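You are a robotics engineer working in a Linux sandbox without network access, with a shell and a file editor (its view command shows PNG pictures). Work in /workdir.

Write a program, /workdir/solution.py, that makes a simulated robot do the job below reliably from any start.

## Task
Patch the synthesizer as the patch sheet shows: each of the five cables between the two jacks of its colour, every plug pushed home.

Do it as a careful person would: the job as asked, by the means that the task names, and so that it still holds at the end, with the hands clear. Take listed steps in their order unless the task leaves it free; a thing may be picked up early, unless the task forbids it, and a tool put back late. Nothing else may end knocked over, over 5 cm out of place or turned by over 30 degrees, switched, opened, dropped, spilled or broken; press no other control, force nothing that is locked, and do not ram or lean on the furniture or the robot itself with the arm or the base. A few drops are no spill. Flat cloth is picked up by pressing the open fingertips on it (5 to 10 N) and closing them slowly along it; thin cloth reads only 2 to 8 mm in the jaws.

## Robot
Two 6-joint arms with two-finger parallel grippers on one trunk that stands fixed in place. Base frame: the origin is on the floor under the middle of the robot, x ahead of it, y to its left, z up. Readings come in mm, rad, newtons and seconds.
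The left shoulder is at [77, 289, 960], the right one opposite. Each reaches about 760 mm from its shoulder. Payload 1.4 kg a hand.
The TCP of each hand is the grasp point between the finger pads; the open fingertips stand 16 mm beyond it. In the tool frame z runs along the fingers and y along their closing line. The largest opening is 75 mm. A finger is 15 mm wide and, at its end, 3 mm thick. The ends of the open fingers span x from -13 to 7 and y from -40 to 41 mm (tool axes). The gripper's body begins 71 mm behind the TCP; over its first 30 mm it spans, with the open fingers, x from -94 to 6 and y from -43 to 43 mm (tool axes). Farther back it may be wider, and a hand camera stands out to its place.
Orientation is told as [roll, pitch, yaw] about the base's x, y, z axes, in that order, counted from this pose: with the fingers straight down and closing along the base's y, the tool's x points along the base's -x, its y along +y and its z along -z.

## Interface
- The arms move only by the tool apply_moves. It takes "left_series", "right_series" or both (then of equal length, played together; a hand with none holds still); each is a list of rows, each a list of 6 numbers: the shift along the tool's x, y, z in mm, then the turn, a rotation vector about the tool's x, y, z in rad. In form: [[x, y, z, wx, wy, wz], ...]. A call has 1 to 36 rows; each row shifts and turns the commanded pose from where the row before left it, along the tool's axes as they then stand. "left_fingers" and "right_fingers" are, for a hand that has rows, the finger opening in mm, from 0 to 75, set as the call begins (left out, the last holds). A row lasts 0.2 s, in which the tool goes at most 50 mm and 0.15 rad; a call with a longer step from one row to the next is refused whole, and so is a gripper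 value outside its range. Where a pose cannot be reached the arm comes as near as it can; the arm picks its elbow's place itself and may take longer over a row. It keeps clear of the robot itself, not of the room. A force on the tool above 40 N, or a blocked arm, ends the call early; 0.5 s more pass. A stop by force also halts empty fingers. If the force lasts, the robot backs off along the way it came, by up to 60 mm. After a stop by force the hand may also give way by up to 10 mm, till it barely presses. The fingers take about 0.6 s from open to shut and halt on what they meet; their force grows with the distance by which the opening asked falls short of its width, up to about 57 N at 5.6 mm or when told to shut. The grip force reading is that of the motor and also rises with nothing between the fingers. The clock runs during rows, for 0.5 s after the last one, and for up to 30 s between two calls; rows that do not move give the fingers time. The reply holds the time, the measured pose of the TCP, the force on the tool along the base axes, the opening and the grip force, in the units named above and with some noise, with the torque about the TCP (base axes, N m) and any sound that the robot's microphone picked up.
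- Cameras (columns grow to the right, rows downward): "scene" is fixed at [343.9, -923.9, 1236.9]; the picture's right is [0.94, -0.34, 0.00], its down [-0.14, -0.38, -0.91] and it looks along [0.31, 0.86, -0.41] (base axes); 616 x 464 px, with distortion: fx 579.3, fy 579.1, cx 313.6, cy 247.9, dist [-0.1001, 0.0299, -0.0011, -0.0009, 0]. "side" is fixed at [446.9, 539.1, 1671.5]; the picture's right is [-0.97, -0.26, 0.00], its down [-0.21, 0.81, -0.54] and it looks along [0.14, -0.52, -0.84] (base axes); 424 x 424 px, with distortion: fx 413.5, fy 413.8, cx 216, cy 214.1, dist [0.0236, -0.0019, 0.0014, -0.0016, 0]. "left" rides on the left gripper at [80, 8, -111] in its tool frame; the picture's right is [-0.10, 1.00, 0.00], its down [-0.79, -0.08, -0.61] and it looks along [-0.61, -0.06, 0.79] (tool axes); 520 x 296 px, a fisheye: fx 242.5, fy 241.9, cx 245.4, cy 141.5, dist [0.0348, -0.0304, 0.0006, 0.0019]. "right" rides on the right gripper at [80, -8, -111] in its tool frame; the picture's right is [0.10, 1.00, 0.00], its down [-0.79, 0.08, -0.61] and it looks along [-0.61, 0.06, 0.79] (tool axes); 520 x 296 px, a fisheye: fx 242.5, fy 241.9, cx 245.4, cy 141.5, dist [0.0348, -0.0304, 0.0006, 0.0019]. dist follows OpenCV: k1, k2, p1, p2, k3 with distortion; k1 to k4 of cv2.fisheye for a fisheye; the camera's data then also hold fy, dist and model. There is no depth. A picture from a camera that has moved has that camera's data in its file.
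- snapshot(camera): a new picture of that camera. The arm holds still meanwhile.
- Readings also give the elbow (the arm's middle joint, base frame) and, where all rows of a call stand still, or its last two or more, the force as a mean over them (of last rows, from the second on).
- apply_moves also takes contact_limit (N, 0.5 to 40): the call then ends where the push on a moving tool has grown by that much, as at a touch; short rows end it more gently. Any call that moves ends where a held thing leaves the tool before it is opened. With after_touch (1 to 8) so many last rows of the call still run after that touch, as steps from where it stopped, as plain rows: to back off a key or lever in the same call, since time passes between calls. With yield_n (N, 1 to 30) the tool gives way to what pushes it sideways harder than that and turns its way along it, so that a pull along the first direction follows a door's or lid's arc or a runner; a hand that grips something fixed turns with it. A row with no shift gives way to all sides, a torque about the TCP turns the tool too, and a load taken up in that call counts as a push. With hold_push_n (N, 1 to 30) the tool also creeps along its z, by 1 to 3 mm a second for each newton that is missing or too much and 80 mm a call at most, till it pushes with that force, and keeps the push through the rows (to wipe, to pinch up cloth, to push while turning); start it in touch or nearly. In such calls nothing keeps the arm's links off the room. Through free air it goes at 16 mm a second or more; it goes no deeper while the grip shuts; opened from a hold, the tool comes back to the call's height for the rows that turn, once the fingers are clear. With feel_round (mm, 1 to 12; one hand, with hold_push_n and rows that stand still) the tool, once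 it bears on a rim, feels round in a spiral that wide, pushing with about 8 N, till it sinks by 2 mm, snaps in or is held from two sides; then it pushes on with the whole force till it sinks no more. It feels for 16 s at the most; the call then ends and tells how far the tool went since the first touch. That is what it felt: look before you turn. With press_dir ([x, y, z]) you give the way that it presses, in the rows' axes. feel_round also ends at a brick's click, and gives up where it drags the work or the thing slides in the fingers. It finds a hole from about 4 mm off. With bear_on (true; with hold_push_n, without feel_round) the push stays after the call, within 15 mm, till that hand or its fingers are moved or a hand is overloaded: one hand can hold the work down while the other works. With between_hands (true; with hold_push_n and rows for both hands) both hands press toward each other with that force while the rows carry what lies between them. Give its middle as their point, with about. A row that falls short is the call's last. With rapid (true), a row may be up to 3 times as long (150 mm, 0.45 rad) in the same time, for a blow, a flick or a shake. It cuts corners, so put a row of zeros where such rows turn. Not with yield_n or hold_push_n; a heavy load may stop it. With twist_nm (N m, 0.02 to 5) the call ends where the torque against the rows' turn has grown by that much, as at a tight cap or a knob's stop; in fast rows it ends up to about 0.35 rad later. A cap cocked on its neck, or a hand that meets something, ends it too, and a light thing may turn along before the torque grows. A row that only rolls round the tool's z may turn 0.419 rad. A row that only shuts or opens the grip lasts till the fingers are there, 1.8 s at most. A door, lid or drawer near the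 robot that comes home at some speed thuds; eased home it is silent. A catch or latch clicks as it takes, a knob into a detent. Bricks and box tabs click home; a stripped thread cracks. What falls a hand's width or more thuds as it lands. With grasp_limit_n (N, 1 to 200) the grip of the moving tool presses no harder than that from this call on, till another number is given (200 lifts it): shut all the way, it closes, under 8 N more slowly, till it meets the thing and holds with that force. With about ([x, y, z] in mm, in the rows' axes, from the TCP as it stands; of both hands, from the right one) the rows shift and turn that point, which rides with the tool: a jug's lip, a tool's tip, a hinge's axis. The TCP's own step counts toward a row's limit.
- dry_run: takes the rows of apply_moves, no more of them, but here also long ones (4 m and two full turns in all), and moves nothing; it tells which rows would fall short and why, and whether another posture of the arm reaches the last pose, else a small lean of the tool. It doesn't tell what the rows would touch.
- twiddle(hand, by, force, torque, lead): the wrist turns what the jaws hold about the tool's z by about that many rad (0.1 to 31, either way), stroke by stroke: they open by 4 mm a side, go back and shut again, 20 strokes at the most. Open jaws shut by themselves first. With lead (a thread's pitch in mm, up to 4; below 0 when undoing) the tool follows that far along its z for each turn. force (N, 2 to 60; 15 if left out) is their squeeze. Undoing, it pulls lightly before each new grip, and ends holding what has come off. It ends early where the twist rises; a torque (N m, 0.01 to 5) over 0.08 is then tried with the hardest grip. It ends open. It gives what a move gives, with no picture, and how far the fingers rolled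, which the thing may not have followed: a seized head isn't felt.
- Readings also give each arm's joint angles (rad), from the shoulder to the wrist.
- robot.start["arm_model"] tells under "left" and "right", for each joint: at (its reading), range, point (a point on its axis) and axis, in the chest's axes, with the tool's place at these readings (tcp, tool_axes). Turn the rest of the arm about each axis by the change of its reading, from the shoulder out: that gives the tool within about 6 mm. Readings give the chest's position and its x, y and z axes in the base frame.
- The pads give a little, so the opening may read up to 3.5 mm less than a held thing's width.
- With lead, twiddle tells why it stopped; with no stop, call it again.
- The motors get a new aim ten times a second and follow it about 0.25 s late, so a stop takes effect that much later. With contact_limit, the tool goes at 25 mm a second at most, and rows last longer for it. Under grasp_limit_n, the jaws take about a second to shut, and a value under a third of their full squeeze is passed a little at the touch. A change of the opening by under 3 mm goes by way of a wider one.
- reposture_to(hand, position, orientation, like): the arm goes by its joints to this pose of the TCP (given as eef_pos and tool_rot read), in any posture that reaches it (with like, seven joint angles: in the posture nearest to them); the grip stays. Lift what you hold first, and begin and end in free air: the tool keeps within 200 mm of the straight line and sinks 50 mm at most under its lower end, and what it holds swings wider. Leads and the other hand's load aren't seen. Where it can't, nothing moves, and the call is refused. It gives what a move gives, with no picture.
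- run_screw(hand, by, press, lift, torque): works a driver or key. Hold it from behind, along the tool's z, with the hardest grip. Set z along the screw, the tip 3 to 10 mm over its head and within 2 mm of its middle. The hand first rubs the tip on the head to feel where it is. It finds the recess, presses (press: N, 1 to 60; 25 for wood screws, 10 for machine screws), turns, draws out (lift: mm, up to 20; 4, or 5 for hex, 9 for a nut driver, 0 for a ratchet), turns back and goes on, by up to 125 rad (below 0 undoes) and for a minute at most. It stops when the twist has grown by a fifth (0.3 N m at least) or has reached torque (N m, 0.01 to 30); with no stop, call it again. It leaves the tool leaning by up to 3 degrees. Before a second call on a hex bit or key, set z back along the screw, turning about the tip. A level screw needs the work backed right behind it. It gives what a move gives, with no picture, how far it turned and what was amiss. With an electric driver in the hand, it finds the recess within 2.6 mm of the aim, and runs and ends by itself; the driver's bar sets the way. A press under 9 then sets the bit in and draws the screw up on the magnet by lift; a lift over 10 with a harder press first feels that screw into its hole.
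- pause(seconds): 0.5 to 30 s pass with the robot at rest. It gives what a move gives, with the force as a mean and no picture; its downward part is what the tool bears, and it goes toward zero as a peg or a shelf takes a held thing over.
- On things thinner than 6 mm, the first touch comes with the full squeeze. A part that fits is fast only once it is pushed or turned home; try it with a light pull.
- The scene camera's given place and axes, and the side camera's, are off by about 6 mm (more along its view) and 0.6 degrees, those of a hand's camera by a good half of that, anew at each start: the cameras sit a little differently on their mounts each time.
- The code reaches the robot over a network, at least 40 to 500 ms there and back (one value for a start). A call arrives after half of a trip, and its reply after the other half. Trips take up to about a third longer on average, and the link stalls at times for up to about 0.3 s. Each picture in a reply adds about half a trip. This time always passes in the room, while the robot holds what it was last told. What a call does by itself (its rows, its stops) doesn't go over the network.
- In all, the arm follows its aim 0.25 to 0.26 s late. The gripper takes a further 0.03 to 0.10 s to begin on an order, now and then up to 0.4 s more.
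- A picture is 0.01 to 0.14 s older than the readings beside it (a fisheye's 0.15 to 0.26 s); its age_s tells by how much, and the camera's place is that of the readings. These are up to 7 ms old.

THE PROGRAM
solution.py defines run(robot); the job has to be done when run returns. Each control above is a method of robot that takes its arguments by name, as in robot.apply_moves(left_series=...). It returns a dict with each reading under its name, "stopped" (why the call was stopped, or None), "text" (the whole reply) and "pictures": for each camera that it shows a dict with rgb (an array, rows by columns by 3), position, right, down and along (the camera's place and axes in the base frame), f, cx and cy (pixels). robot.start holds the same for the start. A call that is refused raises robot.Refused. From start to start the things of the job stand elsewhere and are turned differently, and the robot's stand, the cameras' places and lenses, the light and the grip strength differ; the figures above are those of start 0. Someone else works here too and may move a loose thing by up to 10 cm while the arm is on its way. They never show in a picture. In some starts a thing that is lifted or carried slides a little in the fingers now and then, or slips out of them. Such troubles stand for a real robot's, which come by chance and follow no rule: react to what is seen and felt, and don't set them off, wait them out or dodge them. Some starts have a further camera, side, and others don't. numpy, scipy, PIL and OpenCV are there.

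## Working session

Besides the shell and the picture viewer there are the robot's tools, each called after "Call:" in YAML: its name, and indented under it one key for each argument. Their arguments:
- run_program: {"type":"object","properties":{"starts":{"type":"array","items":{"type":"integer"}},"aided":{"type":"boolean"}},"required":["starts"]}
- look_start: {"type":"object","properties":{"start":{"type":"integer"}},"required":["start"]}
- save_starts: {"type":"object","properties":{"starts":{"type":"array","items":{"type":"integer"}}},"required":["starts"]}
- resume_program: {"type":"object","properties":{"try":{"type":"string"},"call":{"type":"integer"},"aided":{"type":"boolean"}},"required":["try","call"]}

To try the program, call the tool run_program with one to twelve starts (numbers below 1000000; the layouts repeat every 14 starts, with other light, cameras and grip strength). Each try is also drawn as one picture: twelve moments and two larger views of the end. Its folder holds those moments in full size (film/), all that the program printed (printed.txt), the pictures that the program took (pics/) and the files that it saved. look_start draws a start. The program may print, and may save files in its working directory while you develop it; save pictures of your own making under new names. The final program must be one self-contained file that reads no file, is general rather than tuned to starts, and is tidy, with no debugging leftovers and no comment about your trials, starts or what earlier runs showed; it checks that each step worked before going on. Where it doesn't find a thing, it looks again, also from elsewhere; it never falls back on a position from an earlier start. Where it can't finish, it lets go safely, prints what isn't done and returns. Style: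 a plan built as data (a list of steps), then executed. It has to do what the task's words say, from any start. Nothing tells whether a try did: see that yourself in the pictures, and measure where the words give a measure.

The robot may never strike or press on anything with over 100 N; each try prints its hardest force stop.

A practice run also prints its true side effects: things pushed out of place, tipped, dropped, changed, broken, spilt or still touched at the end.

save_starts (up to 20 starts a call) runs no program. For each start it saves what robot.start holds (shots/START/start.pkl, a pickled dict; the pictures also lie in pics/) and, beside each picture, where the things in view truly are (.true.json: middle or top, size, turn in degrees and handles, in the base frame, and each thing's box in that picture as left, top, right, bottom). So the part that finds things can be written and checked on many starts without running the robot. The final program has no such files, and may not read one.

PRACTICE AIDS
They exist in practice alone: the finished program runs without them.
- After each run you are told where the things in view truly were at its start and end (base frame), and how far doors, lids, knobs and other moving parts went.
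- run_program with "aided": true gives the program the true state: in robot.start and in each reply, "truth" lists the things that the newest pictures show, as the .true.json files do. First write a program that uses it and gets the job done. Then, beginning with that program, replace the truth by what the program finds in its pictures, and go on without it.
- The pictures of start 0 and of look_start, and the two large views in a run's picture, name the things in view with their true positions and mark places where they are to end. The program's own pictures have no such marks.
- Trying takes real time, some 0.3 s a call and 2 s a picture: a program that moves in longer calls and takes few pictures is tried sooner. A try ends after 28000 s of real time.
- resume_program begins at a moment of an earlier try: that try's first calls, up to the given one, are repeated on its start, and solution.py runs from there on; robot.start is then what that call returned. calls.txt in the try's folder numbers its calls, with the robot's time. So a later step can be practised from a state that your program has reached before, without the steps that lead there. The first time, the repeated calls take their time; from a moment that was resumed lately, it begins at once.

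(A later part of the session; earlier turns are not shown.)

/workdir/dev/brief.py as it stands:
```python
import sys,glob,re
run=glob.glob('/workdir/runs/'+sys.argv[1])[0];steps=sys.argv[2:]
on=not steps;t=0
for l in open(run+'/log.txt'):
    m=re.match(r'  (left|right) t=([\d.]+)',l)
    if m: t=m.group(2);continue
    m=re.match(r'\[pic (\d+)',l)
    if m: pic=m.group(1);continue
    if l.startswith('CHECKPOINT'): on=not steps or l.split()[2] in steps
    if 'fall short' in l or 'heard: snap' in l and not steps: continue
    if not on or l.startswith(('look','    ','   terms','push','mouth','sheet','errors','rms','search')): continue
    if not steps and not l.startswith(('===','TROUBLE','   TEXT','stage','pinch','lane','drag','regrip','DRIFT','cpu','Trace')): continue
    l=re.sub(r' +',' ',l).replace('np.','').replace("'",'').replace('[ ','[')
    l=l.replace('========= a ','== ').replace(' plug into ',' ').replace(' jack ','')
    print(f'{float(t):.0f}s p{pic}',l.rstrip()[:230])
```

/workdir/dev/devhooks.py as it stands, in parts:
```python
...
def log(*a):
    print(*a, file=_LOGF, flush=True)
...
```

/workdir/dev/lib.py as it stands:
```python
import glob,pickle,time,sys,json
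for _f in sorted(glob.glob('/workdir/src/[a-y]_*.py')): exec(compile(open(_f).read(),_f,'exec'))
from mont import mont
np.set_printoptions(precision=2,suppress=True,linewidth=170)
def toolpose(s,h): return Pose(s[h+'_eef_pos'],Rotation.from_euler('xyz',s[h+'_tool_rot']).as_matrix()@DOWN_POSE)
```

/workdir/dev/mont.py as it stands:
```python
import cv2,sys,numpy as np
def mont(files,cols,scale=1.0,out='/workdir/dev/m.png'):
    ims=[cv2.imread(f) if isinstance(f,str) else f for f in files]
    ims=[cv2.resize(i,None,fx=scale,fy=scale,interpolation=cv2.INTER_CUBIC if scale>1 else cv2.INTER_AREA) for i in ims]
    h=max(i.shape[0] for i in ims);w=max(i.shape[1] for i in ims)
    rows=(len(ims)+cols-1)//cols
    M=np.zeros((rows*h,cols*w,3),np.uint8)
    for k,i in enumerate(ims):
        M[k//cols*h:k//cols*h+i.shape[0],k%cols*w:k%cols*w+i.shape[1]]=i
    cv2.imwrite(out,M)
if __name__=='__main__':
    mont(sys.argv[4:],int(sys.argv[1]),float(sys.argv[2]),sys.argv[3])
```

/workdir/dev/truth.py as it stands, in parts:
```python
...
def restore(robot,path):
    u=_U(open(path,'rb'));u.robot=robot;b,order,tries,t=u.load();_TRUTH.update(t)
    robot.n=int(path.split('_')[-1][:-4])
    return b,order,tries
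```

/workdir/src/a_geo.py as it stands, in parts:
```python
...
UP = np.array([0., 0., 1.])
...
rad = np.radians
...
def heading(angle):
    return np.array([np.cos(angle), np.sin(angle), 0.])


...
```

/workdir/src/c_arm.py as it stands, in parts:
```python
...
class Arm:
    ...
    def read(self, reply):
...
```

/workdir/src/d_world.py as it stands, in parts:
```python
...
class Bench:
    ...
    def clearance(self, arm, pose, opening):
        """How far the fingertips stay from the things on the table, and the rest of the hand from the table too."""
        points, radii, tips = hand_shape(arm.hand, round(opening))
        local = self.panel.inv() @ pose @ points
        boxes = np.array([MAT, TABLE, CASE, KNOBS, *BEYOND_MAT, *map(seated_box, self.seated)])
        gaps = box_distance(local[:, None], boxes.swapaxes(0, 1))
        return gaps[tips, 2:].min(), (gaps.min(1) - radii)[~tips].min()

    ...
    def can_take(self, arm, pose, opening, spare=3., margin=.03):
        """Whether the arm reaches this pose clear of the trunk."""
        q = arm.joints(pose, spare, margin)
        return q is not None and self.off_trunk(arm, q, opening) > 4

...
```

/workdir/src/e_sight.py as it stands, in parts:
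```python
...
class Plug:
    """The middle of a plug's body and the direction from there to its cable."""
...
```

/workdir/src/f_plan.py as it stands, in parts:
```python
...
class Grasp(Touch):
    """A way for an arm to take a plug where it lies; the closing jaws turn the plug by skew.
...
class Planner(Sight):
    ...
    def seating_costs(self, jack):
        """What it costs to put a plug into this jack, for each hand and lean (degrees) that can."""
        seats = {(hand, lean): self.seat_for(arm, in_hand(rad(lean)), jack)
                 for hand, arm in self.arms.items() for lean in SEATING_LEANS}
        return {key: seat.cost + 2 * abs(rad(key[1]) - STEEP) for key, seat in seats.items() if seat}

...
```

View /workdir/runs/016_start16/film.png

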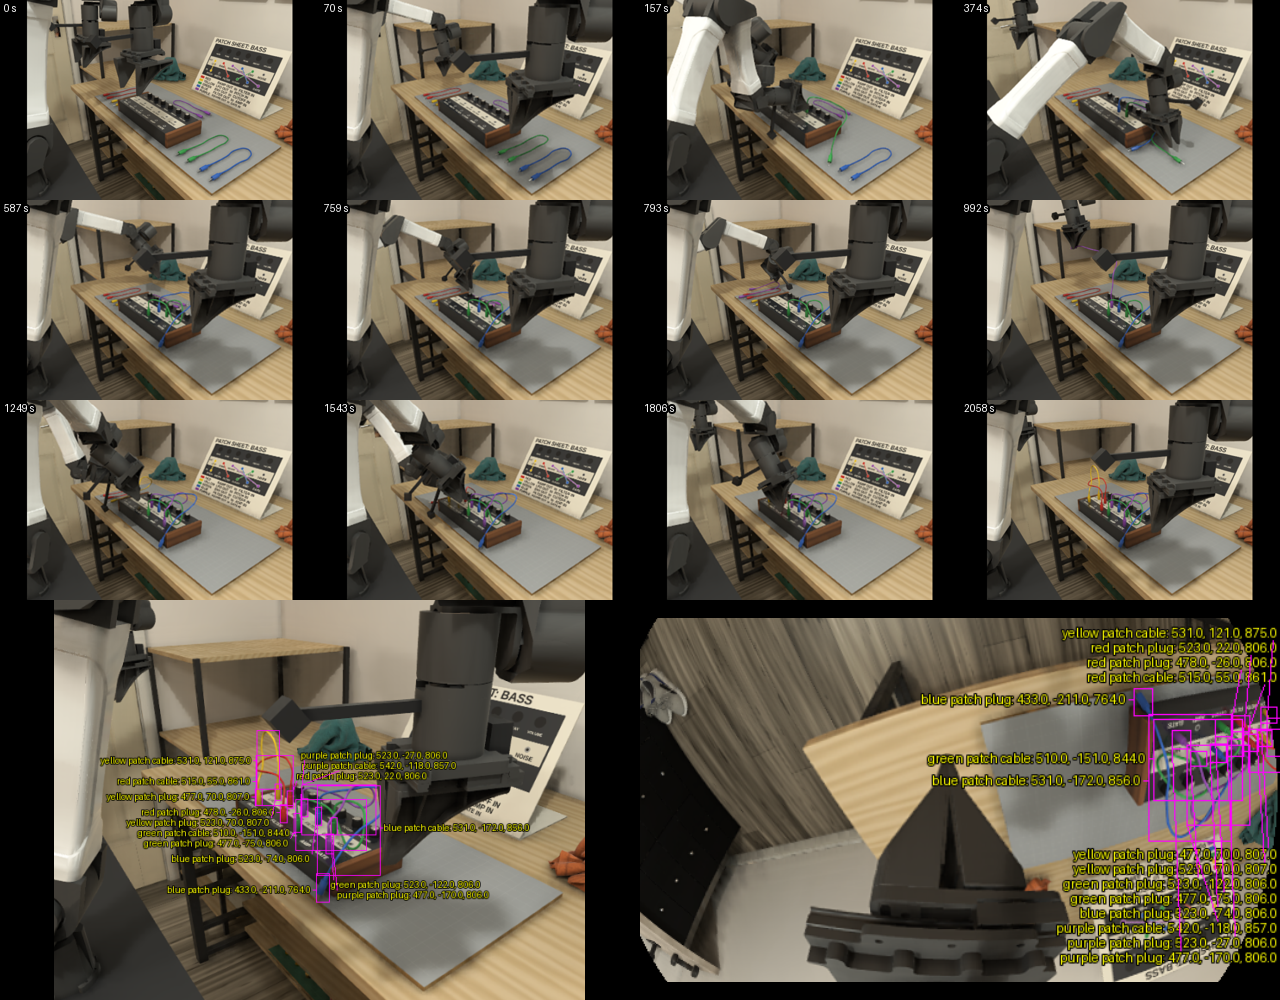

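```bash
cd /workdir; ls -l --time-style=full-iso runs/016_start16/v/001.pkl runs/016_start16/v/202.pkl runs/016_start16/film.png solution.py | cut -c25-; python dev/brief.py 016_start16 0 1 2 | cut -c1-210 | grep -v "INHAND\|set down"; cat dev/show.py
```

```text
 1574626 1970-01-01 00:00:00.000000000 +0000 runs/016_start16/film.png
  897957 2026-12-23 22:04:08.099897270 +0000 runs/016_start16/v/001.pkl
  486169 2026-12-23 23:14:20.280335345 +0000 runs/016_start16/v/202.pkl
  123079 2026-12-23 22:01:47.542902648 +0000 solution.py
106s p18 CHECKPOINT 64 0
106s p18 == green OUT5
118s p20 LYING green [[-49.7 -217.9 -44.5] head 1 rise -2 ev 1.8, [-49.7 -261.3 -45.1] head -0 rise -1 ev 1.8] TRUE [[-51. -218. -45.5] head -0 rise 0, [-51. -262. -45.5] head -0 rise 0]
118s p20 grasp right lean 75 roll 5 skew -12 bite 5.9 direct True cost 3.0 room 13.1 open 30.0 deeper 0.0 clutter 0/238
118s p20 grasp right lean 80 roll 0 skew 0 bite 6.0 direct True cost 2.2 room 38.0 open 28.0 deeper 0.2 clutter 0/273
124s p21 refit by [-2. 0.9 0.3] turn -1 evidence 0.90 [1. 1. 0. 1.]
147s p23 hold [30.6 -1.2 18.6] was [30. 0. 18.7] lean 77.9 side 0.8 [True_] from [6.1 178.9 121.6]
153s p24 hold [31. -2.2 18.8] was [30.6 -1.2 18.6] lean 77.7 side 1.2 [True_, True_] from [-195.5 81.4 124.5]
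160s p25 hold [31. -2.2 18.7] was [31. -2.2 18.8] lean 77.8 side 1.4 [True_, True_] from [-195.5 81.2 124.5]
164s p25 enter tip [-0.4 -1.5 -7.4] [-0.7 0.4 3.2]
178s p25 regrip [-0.1 1.7 1.1]
184s p25  TEXT [heard: snap]
194s p25 CHECKPOINT 121 1
194s p25 == blue OUT4
209s p27 LYING blue [[-50. -312. -45.2] head 0 rise -2 ev 1.7, [-48.8 -355.6 -45.6] head -0 rise -1 ev 1.7] TRUE [[-51. -313. -45.5] head -0 rise 0, [-51. -357. -45.5] head -0 rise 0]
209s p27 grasp right lean 80 roll 0 skew 0 bite 6.0 direct True cost 2.3 room 37.3 open 28.0 deeper 0.1 clutter 0/230
209s p27 grasp right lean 80 roll 0 skew 0 bite 6.0 direct True cost 2.3 room 37.7 open 28.0 deeper 0.1 clutter 0/205
214s p28 refit by [-1.2 -0.5 0. ] turn -0 evidence 0.91 [1. 1. 0. 1.]
238s p30 hold [34.6 -1.7 16.3] was [30.3 0. 15.7] lean 79.7 side 1.3 [True_] from [-11.3 192.6 122.7]
244s p31 hold [34. -1.5 16.3] was [34.6 -1.7 16.3] lean 79.2 side 3.0 [True_, True_] from [-196.8 117.8 120.2]
250s p32 hold [34. -2.1 16.4] was [34. -1.5 16.3] lean 78.9 side 3.3 [True_, True_] from [-196.9 117.7 120.6]
254s p32 enter tip [-0.7 0.5 -8. ] [-1.1 -0.4 3.9]
261s p32  TEXT [heard: snap]
271s p32 CHECKPOINT 169 2
271s p32 == green IN4
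286s p34 LYING green [[-53.5 -254.4 -45.5] head 39 rise -1 ev 1.3] TRUE [[0. -72. 12.5] head 0 rise 90, [-54.4 -255.7 -45.5] head 39 rise 0]
286s p34 grasp right lean 75 roll 0 skew -36 bite 6.0 direct True cost 8.3 room 24.3 open 34.0 deeper 0.0 clutter 60/241
293s p35 refit by [-1.2 -0.2 -0.1] turn 0 evidence 0.85 [1. 1. 0. 0.9]
316s p37 hold [38. -0.6 9.8] was [30. 0. 19.1] lean 93.8 side 0.8 [True_] from [-83.5 182.2 122.1]
322s p38 hold [38.6 -3.9 10. ] was [38. -0.6 9.8] lean 95.2 side 2.5 [True_, True_] from [-263.4 95. 116.6]
322s p38 TROUBLE the plug sits too badly in the hand to reach its jack
339s p38 stage cost 4.6 at [5. -300. -45.5] heading 90
from lib import *
import os
def lastrun(st=None):
    return sorted(glob.glob('/workdir/runs/*'+(f'_start{st}' if st is not None else '')),key=os.path.getmtime)[-1]
def load(run,n):
    d=pickle.load(open(f'{run}/v/{n:03d}.pkl','rb'))
    v=View(d['name'],dict(rgb=d['rgb'],position=d['given'][0],right=d['given'][1][:,0],down=d['given'][1][:,1],along=d['given'][1][:,2],f=d['f'][0],fy=d['f'][1],cx=d['c'][0],cy=d['c'][1],dist=d['k'][:5],model='fisheye' if d['fisheye'] else 'radial'))
    v.pose=Pose(*d['pose']);v.clear=np.unpackbits(d['clear'])[:v.clear.size].reshape(v.clear.shape);v.d=d
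    return v
def pic(v,n=''):
    im=v.rgb[...,::-1].copy()
    if v.fisheye: im=im[::-1,::-1].copy()
    cv2.putText(im,f'{n} {v.name}',(3,14),0,.5,(0,255,255));return im
if __name__=='__main__':
    run=sys.argv[1] if sys.argv[1].startswith('/') else (lastrun() if sys.argv[1]=='-' else sorted(glob.glob('/workdir/runs/'+sys.argv[1]+'*'))[-1])
    mont([pic(load(run,int(n)),n) for n in sys.argv[4:]],int(sys.argv[2]),float(sys.argv[3]))
```

```bash
cd /workdir; cat > dev/pace.py <<'E'
import sys,glob,os,re
for run in sorted(glob.glob('/workdir/runs/'+sys.argv[1])):
    t=0;sim={}
    for l in open(run+'/log.txt'):
        m=re.match(r'  (left|right) t=([\d.]+)',l)
        if m: t=float(m.group(2))
        m=re.match(r'\[pic (\d+)',l)
        if m: sim[int(m.group(1))]=t
    t0=os.path.getmtime(run+'/v/001.pkl');k=int(sys.argv[2])
    print(run.split('/')[-1],' '.join(f"{n}:{sim[n]:.0f}s/{(os.path.getmtime(f'{run}/v/{n:03d}.pkl')-t0)/60:.1f}m" for n in sorted(sim) if n%k==0))
E
python dev/pace.py 016_start16 10; python dev/pace.py '015_start0' 20;  python dev/pace.py '015_start2' 20; uptime; ps aux --sort=-%cpu | head -4 | cut -c1-150; cd dev; python show.py 016_start16 2 1.5 33 34 35 36
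```

```text
016_start16 10:46s/1.0m 20:118s/2.5m 30:238s/7.4m 40:363s/13.6m 50:468s/18.0m 60:552s/20.4m 70:650s/23.0m 80:763s/25.5m 90:816s/27.4m 100:906s/30.7m 110:1014s/34.4m 120:1149s/45.0m 130:1241s/47.8m 140:1342s/51.8m 150:1466s/55.8m 160:1576s/60.1m 170:1672s/63.2m 180:1806s/65.9m 190:1918s/67.9m 200:2031s/70.0m
015_start0 20:106s/2.2m 40:238s/6.4m 60:414s/13.5m 80:544s/17.4m 100:682s/21.6m 120:849s/25.0m 140:1053s/29.3m 160:1214s/34.6m
015_start2 20:98s/2.1m 40:229s/6.3m 60:364s/12.1m 80:495s/16.9m 100:645s/21.1m 120:797s/25.2m 140:1040s/30.4m 160:1271s/37.3m
 23:33:09 up  6:44,  0 users,  load average: 0.00, 0.00, 0.06
USER       PID %CPU %MEM    VSZ   RSS TTY      STAT START   TIME COMMAND
root         1  0.3  0.3  66008 14160 ?        S<Ll 16:48   1:20 /process_api --firecracker-init --addr 0.0.0.0:2024 --max-ws-buffer-size 32768 --bloc
root      6120  0.0  0.0      0     0 ?        I    23:32   0:00 [kdamond.0]
```

View /workdir/dev/m.png

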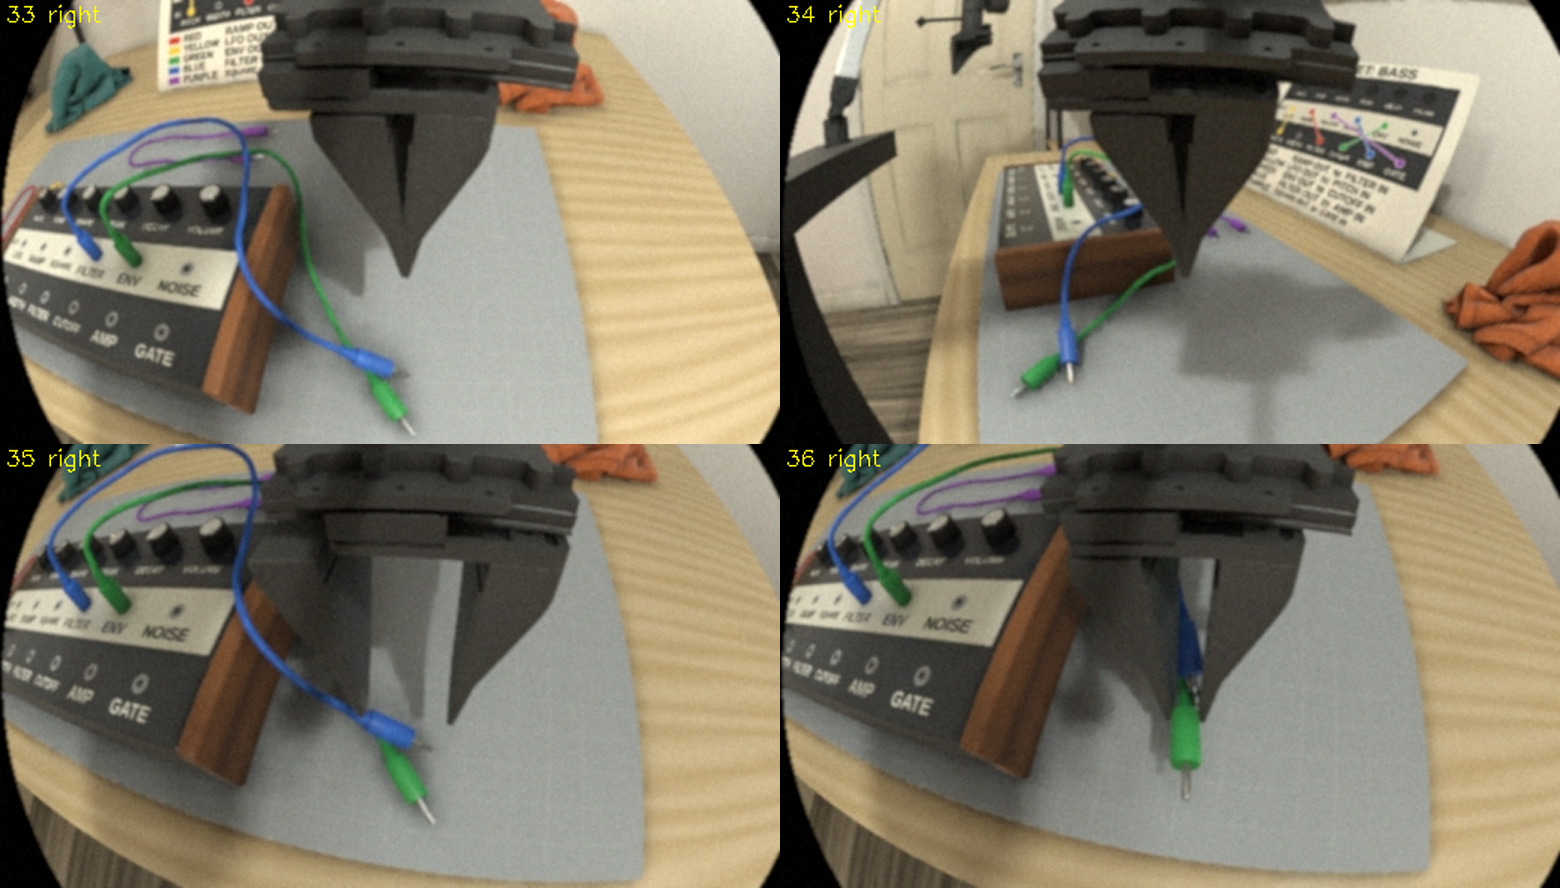

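```bash
cd /workdir/dev; for r in ../runs/015*; do echo -n "$(date -r $r/v/001.pkl +%H:%M)-$(date -r $r/log.txt +%H:%M) "; done; echo; cat offline.py | head -40; cat > ck.py <<'E'
from show import *
import lib
os.makedirs('/tmp/mock',exist_ok=True);_cwd=os.getcwd();os.chdir('/tmp/mock')
exec(open('/workdir/dev/devhooks.py').read()+open('/workdir/dev/truth.py').read(),lib.__dict__)
os.chdir(_cwd)
lib.log=lambda *a:print('  ',*a)
np.set_printoptions(precision=1,suppress=True,linewidth=170)
class Dummy:
    Refused=RuntimeError
    def dry_run(s,**k): return dict(text='')
def ck(run,n):
    run=glob.glob('/workdir/runs/'+run)[0]
    b,order,tries=lib.restore(Dummy(),f'{run}/ck_{n}.pkl');return b,run
def plug_in_panel(b,p,head,rise):
    return Plug(b.panel@p,b.panel.R@(heading(rad(head))*np.cos(rad(rise))+UP*np.sin(rad(rise))))
E
cat > t40.py <<'E'
from ck import *
b,run=ck('016_start16',251)
p=plug_in_panel(b,[-88.1,-160.7,-27.7],-1,63);s=b.seating_costs(('IN',4));print({k:round(float(v),1) for k,v in s.items()})
a=b.arms['right']
for lean in (45,60,70,80,100):
  for roll in (0,-30,30,60,-60):
    g=Grasp(b,a,p,rad(lean),rad(roll));print(lean,roll,b.can_take(a,g.tool,28),np.round(b.clearance(a,g.tool,28),1),round(g.deeper),end=' | ')
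  print()
E
python t40.py
```

```text
20:33-21:10 20:33-21:08 20:33-21:26 20:33-21:08 20:33-21:21 20:33-21:13 20:33-21:13 20:33-21:23 
from show import *
import lib
lib.log=print
def runpath(r): return sorted(glob.glob('/workdir/runs/'+r+'*'))[-1]
def bench(run,n,cls=None):
    cls=cls or Planner
    b=cls.__new__(cls);d=load(run,n).d;b.panel=Pose(*d['panel']);b.seated=d['seated'];b.face=Face()
    b.face.__dict__.update(pickle.load(open(run+'/v/face.pkl','rb')));return b
def posed(b,run,n):
    v=load(run,n);g=b.panel.inv()@v.pose
    if not v.fisheye: g=b.face.search(v,g,40,rad(np.arange(-4,5,2)),(.97,1,1.03))[1]
    f=b.face.register(v,g,(3,.02) if v.fisheye else (10,.01))
    if f: v.pose=b.panel@f[0];v.registered=True;v.doubt=1.
    return v
def tplugs(v,colour,P=(526,-5,794)):
    return [(np.array(t['centre'])-P,t['yaw'],t['tilt']) for t in v.d['truth'] or [] if t['name']==colour+' patch plug']
def draw(v,plugs,n='',crop=None,scale=1):
    im=cv2.resize((255*(v.rgb[...,::-1]/255.)**.75).astype(np.uint8),None,fx=scale,fy=scale,interpolation=cv2.INTER_CUBIC)
    uv=(np.stack(np.meshgrid(np.arange(im.shape[1]),np.arange(im.shape[0])),-1)+.5)/scale-.5
    for p in plugs:
        c=v.project(p.middle);m=norm(uv-c)<45*v.f[0]/norm(p.middle-v.pose.p)*1.2
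        if not m.any(): continue
        o=np.zeros(m.shape,np.uint8);o[m]=outside_plug(v.pose.p,v.rays(uv[m]),p.middle[None],p.back[None],SECTIONS+((0,PIN,PIN_RADIUS),))[0]<0
        im[(cv2.dilate(o,np.ones((3,3)))>o)]=(255,255,0)
    if crop is not None:
        c=(v.project(crop[0])*scale).astype(int);h=crop[1];im=np.pad(im,((h,h),(h,h),(0,0)));c=np.clip(c,0,np.array(im.shape[1::-1])-2*h);im=im[c[1]:c[1]+2*h,c[0]:c[0]+2*h]
    im=im[::-1,::-1].copy() if v.fisheye else im.copy()
    cv2.putText(im,f'{n}',(3,14),0,.5,(0,255,255));return im
{('left', 45): 1.8, ('left', 50): 1.7, ('left', 55): 1.6, ('left', 60): 1.4, ('left', 65): 1.7, ('left', 70): 1.9, ('left', 75): 2.1, ('left', 80): 2.3, ('right', 45): 1.6, ('right', 50): 1.5, ('right', 55): 1.3, ('right', 60): 1.2, ('right', 65): 1.4, ('right', 70): 1.6, ('right', 75): 1.8, ('right', 80): 2.2}
45 0 True [-9.5 32.2] 8 | 45 -30 True [-14.7  11.7] 8 | 45 30 True [-5.6 28.4] 8 | 45 60 True [-12.7  22.1] 8 | 45 -60 True [-11.6  -8.2] 8 | 
60 0 True [-5.2 39.5] 8 | 60 -30 True [-10.4  19.5] 8 | 60 30 True [-4.4 35.6] 8 | 60 60 True [-9.8 29.4] 8 | 60 -60 True [-12.7  -7.5] 8 | 
70 0 True [-1.8 43.8] 8 | 70 -30 True [-9.  24.1] 8 | 70 30 True [-5.4 39.9] 8 | 70 60 True [-8.4 21.7] 8 | 70 -60 True [-11.7  -1.9] 8 | 
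80 0 True [-2.9 45.2] 8 | 80 -30 True [-8.1 27.7] 8 | 80 30 True [-6.5 38.6] 8 | 80 60 True [-7.8  4.1] 8 | 80 -60 True [-11.5   3.2] 8 | 
100 0 False [-2.5 37.9] 8 | 100 -30 True [-7.9 25.8] 8 | 100 30 False [-6.  26.7] 8 | 100 60 False [-8.2  5.8] 8 | 100 -60 False [-9.2  1.7] 8 | 
```

```bash
cd /workdir; grep LYING runs/016_start16/log.txt | head -7 | sed 's/  */ /g' | cut -c1-250; python dev/brief.py 016_start16 6 7 9 10 11 | cut -c1-190 | grep -v "INHAND\|CHECKP\|hold\|brushing"; cd dev; python show.py 016_start16 3 1 55 56 57 58 59 60 65 66 67
```

```text
LYING red ['[-49.7 312.3 -44.3] head -0 rise -1 ev 1.4'] TRUE ['[-51. 357. -45.5] head -0 rise 0', '[-51. 313. -45.5] head -0 rise 0']
LYING yellow ['[-49.4 261.4 -46. ] head 0 rise 0 ev 2.3', '[-49.5 218.4 -45. ] head 2 rise 3 ev 1.7'] TRUE ['[-51. 262. -45.5] head -0 rise 0', '[-51. 218. -45.5] head -0 rise 0']
LYING green ['[ -49.7 -261.4 -44.9] head -0 rise -2 ev 2.1', '[ -49.9 -217.6 -45. ] head -0 rise -1 ev 1.8'] TRUE ['[ -51. -218. -45.5] head -0 rise 0', '[ -51. -262. -45.5] head -0 rise 0']
LYING blue ['[ -49.5 -312. -45.2] head 1 rise -2 ev 1.0'] TRUE ['[ -51. -313. -45.5] head -0 rise 0', '[ -51. -357. -45.5] head -0 rise 0']
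LYING purple ['[163.1 -75.8 -45.5] head 92 rise 0 ev 2.3', '[206.6 -75.7 -45.8] head 93 rise 1 ev 1.1'] TRUE ['[165. -78. -45.5] head 90 rise 0', '[209. -78. -45.5] head 90 rise 0']
LYING green ['[ -49.7 -217.9 -44.5] head 1 rise -2 ev 1.8', '[ -49.7 -261.3 -45.1] head -0 rise -1 ev 1.8'] TRUE ['[ -51. -218. -45.5] head -0 rise 0', '[ -51. -262. -45.5] head -0 rise 0']
LYING blue ['[ -50. -312. -45.2] head 0 rise -2 ev 1.7', '[ -48.8 -355.6 -45.6] head -0 rise -1 ev 1.7'] TRUE ['[ -51. -313. -45.5] head -0 rise 0', '[ -51. -357. -45.5] head -0 rise 0']
530s p58 == purple IN6
556s p61 LYING purple [[140.7 49.5 -44.6] head 103 rise -4 ev 2.1, [179.3 48.6 -45. ] head 99 rise -8 ev 1.6] TRUE [[143.5 46.9 -45.5] head 105 rise 0, [182.5 45.9 -45.5] head 104 rise 0]
556s p61 grasp left lean -50 roll -30 skew 0 bite 2.7 direct False cost 14.7 room 4.7 open 28.0 deeper 0.0 clutter 6/311
587s p63 trace 35 (float64(109.20128864805227), array([115.8, 155.7, -49.5]))
587s p63 pinch left at [115.8 155.7 -51.5] tilt 48 yaw -71 cost 5.1 room 5
587s p63 lane cost 10.6 at [-35. 360. -45.5] heading -0 yaw 70
603s p63 set down off by [0.9 2.8 -2. 0.2 0.1 0.3]
608s p67 TROUBLE the fingertips missed the cable
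620s p67 == purple OUT3
637s p69 LYING purple [[142.2 75.5 -46. ] head 115 rise -4 ev 1.5, [172.9 65.7 -46.2] head 106 rise -3 ev 1.5] TRUE [[144.1 73.8 -45.5] head 117 rise 0, [175.4 63.9 -45.5] head 108 rise 0]
637s p69 grasp left lean -40 roll -30 skew -12 bite 2.1 direct False cost 18.2 room 7.8 open 22.0 deeper 0.0 clutter 11/257
662s p71 trace 24 (float64(52.76332237390484), array([117.6, 122.1, -49.5]))
662s p71 TROUBLE no hand gets at the purple cable
692s p73 == purple OUT3
711s p76 LYING purple [[173.1 65.2 -46.5] head 108 rise -1 ev 1.4, [142.2 75.3 -45.7] head 117 rise -2 ev 1.2] TRUE [[144.1 73.8 -45.5] head 117 rise 0, [175.4 63.9 -45.5] head 108 rise 0]
711s p76 grasp left lean -40 roll -30 skew -12 bite 1.9 direct False cost 18.1 room 8.0 open 22.0 deeper 0.0 clutter 10/233
739s p78 trace 31 (float64(133.4272934244578), array([139.4, 208.7, -49.5]))
739s p78 pinch left at [139.4 208.7 -51.5] tilt 48 yaw -66 cost 2.0 room 17
739s p78 lane cost 10.6 at [-35. 360. -45.5] heading -0 yaw 70
763s p78 set down off by [-0.8 -0. -2.4 -0.1 -0.1 0.1]
798s p87 == purple OUT3
816s p90 LYING purple [] TRUE [[-81. 347.1 -45.5] head 176 rise 0, [2.4 444.3 -54.5] head 141 rise 0]
832s p93 LYING purple [[-75.1 345.7 -46.3] head -5 rise -0 ev 1.9] TRUE [[-81. 347.1 -45.5] head 176 rise 0, [2.4 444.3 -54.5] head 141 rise 0]
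832s p93 grasp left lean 70 roll 0 skew 24 bite 6.0 direct True cost 3.4 room 27.2 open 32.0 deeper 0.0 clutter 0/279
839s p94 refit by [-0.6 1.8 0.1] turn 0 evidence 0.90 [1. 1. 0. 0.9]
843s p94 set down off by [2.2 0.3 -1.5 0. -0.5 0.2]
854s p94 TROUBLE the plugs body is not in the jaws (they read 15.7 mm)
858s p94 == purple OUT3
872s p97 LYING purple [[-78.5 341.1 -45.2] head -7 rise 3 ev 2.3] TRUE [[-85. 342.2 -45.5] head 174 rise 0, [2.4 444.3 -54.5] head 141 rise 0]
872s p97 grasp left lean 70 roll 0 skew 0 bite 6.0 direct True cost 5.8 room 31.2 open 28.0 deeper 1.0 clutter 87/342
879s p98 refit by [-0.7 1.3 -0.1] turn 1 evidence 0.89 [1. 1. 0. 1.]
883s p98 set down off by [-2.6 2.5 3.2 1. 0.9 -0.4]
926s p102 enter tip [-0.6 1.7 -8. ] [0.2 0.5 3. ]
940s p102 regrip [0.4 -0.7 -0.7]
942s p102  TEXT [heard: snap]
```

View /workdir/dev/m.png

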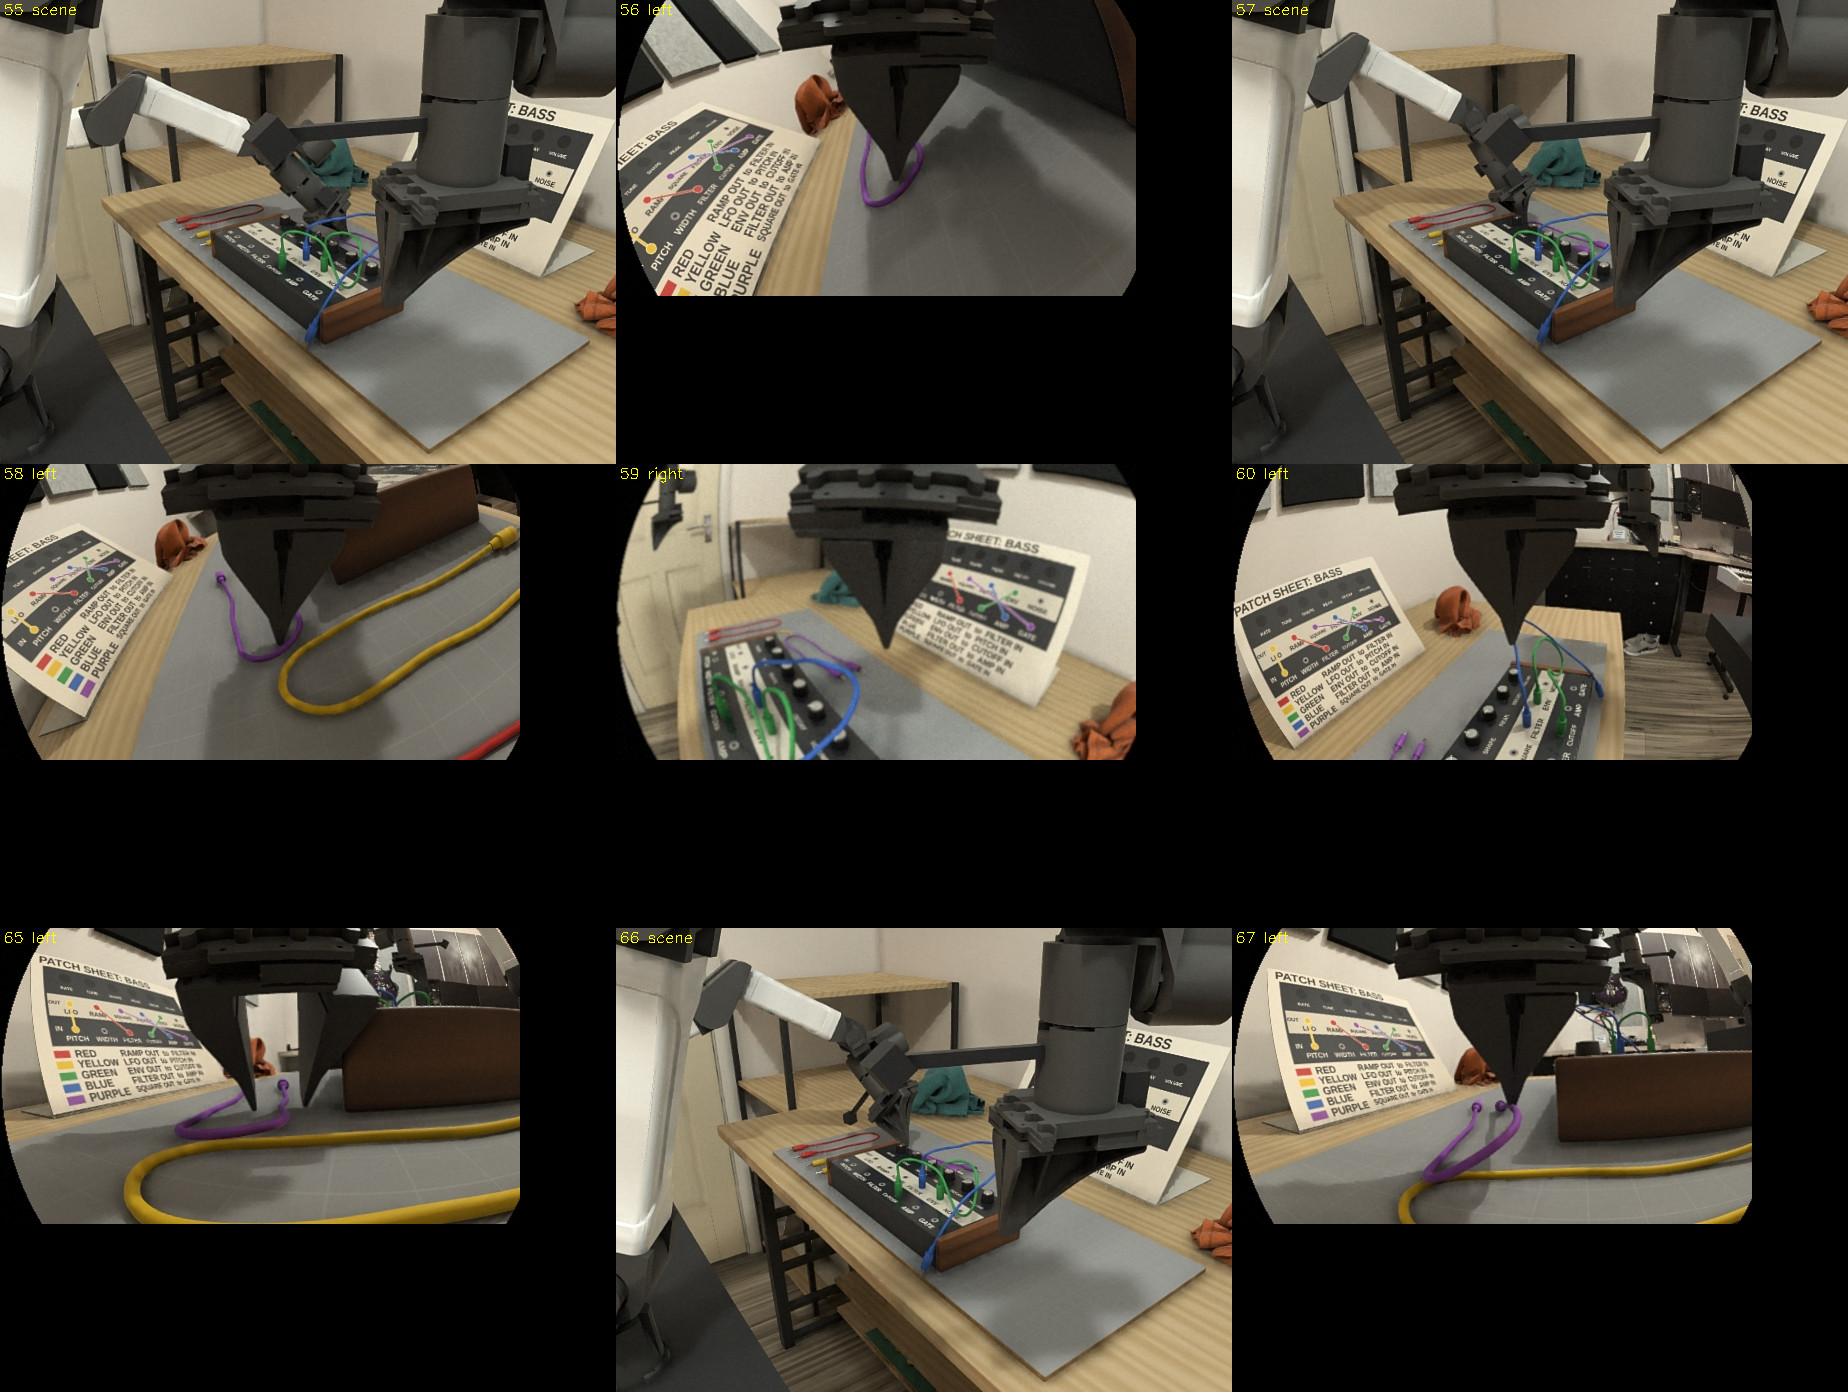

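```bash
cd /workdir; grep -A3 "\[pic 65 \|\[pic 80 " runs/016_start16/log.txt | grep " t=" | cut -c1-150; cd dev; python show.py 016_start16 3 .8 82 83 84 85 86 87
```

```text
  left t=605.9 rows=5 at=[638.  111.2 757.8] err=[ 9.9 -6.5 13.4] F=[-2.5  0.9  7.3] w=0.0 {'left_fingers': 0.0} 
  left t=608.1 rows=7 at=[629.  140.6 785.4] err=[ 0.4  0.6 -1.4] F=[-2.7 -1.4 -0.8] w=0.0 {} 
  left t=766.4 rows=5 at=[661.6 164.6 757.7] err=[10.4 -5.2 13.5] F=[-3.6  0.4  6.5] w=1.0 {'left_fingers': 0.0} 
  left t=768.6 rows=7 at=[649.1 191.  783.1] err=[-0.2 -0.5 -3.7] F=[ 2.7 -0.1 -0.8] w=1.0 {} 
```

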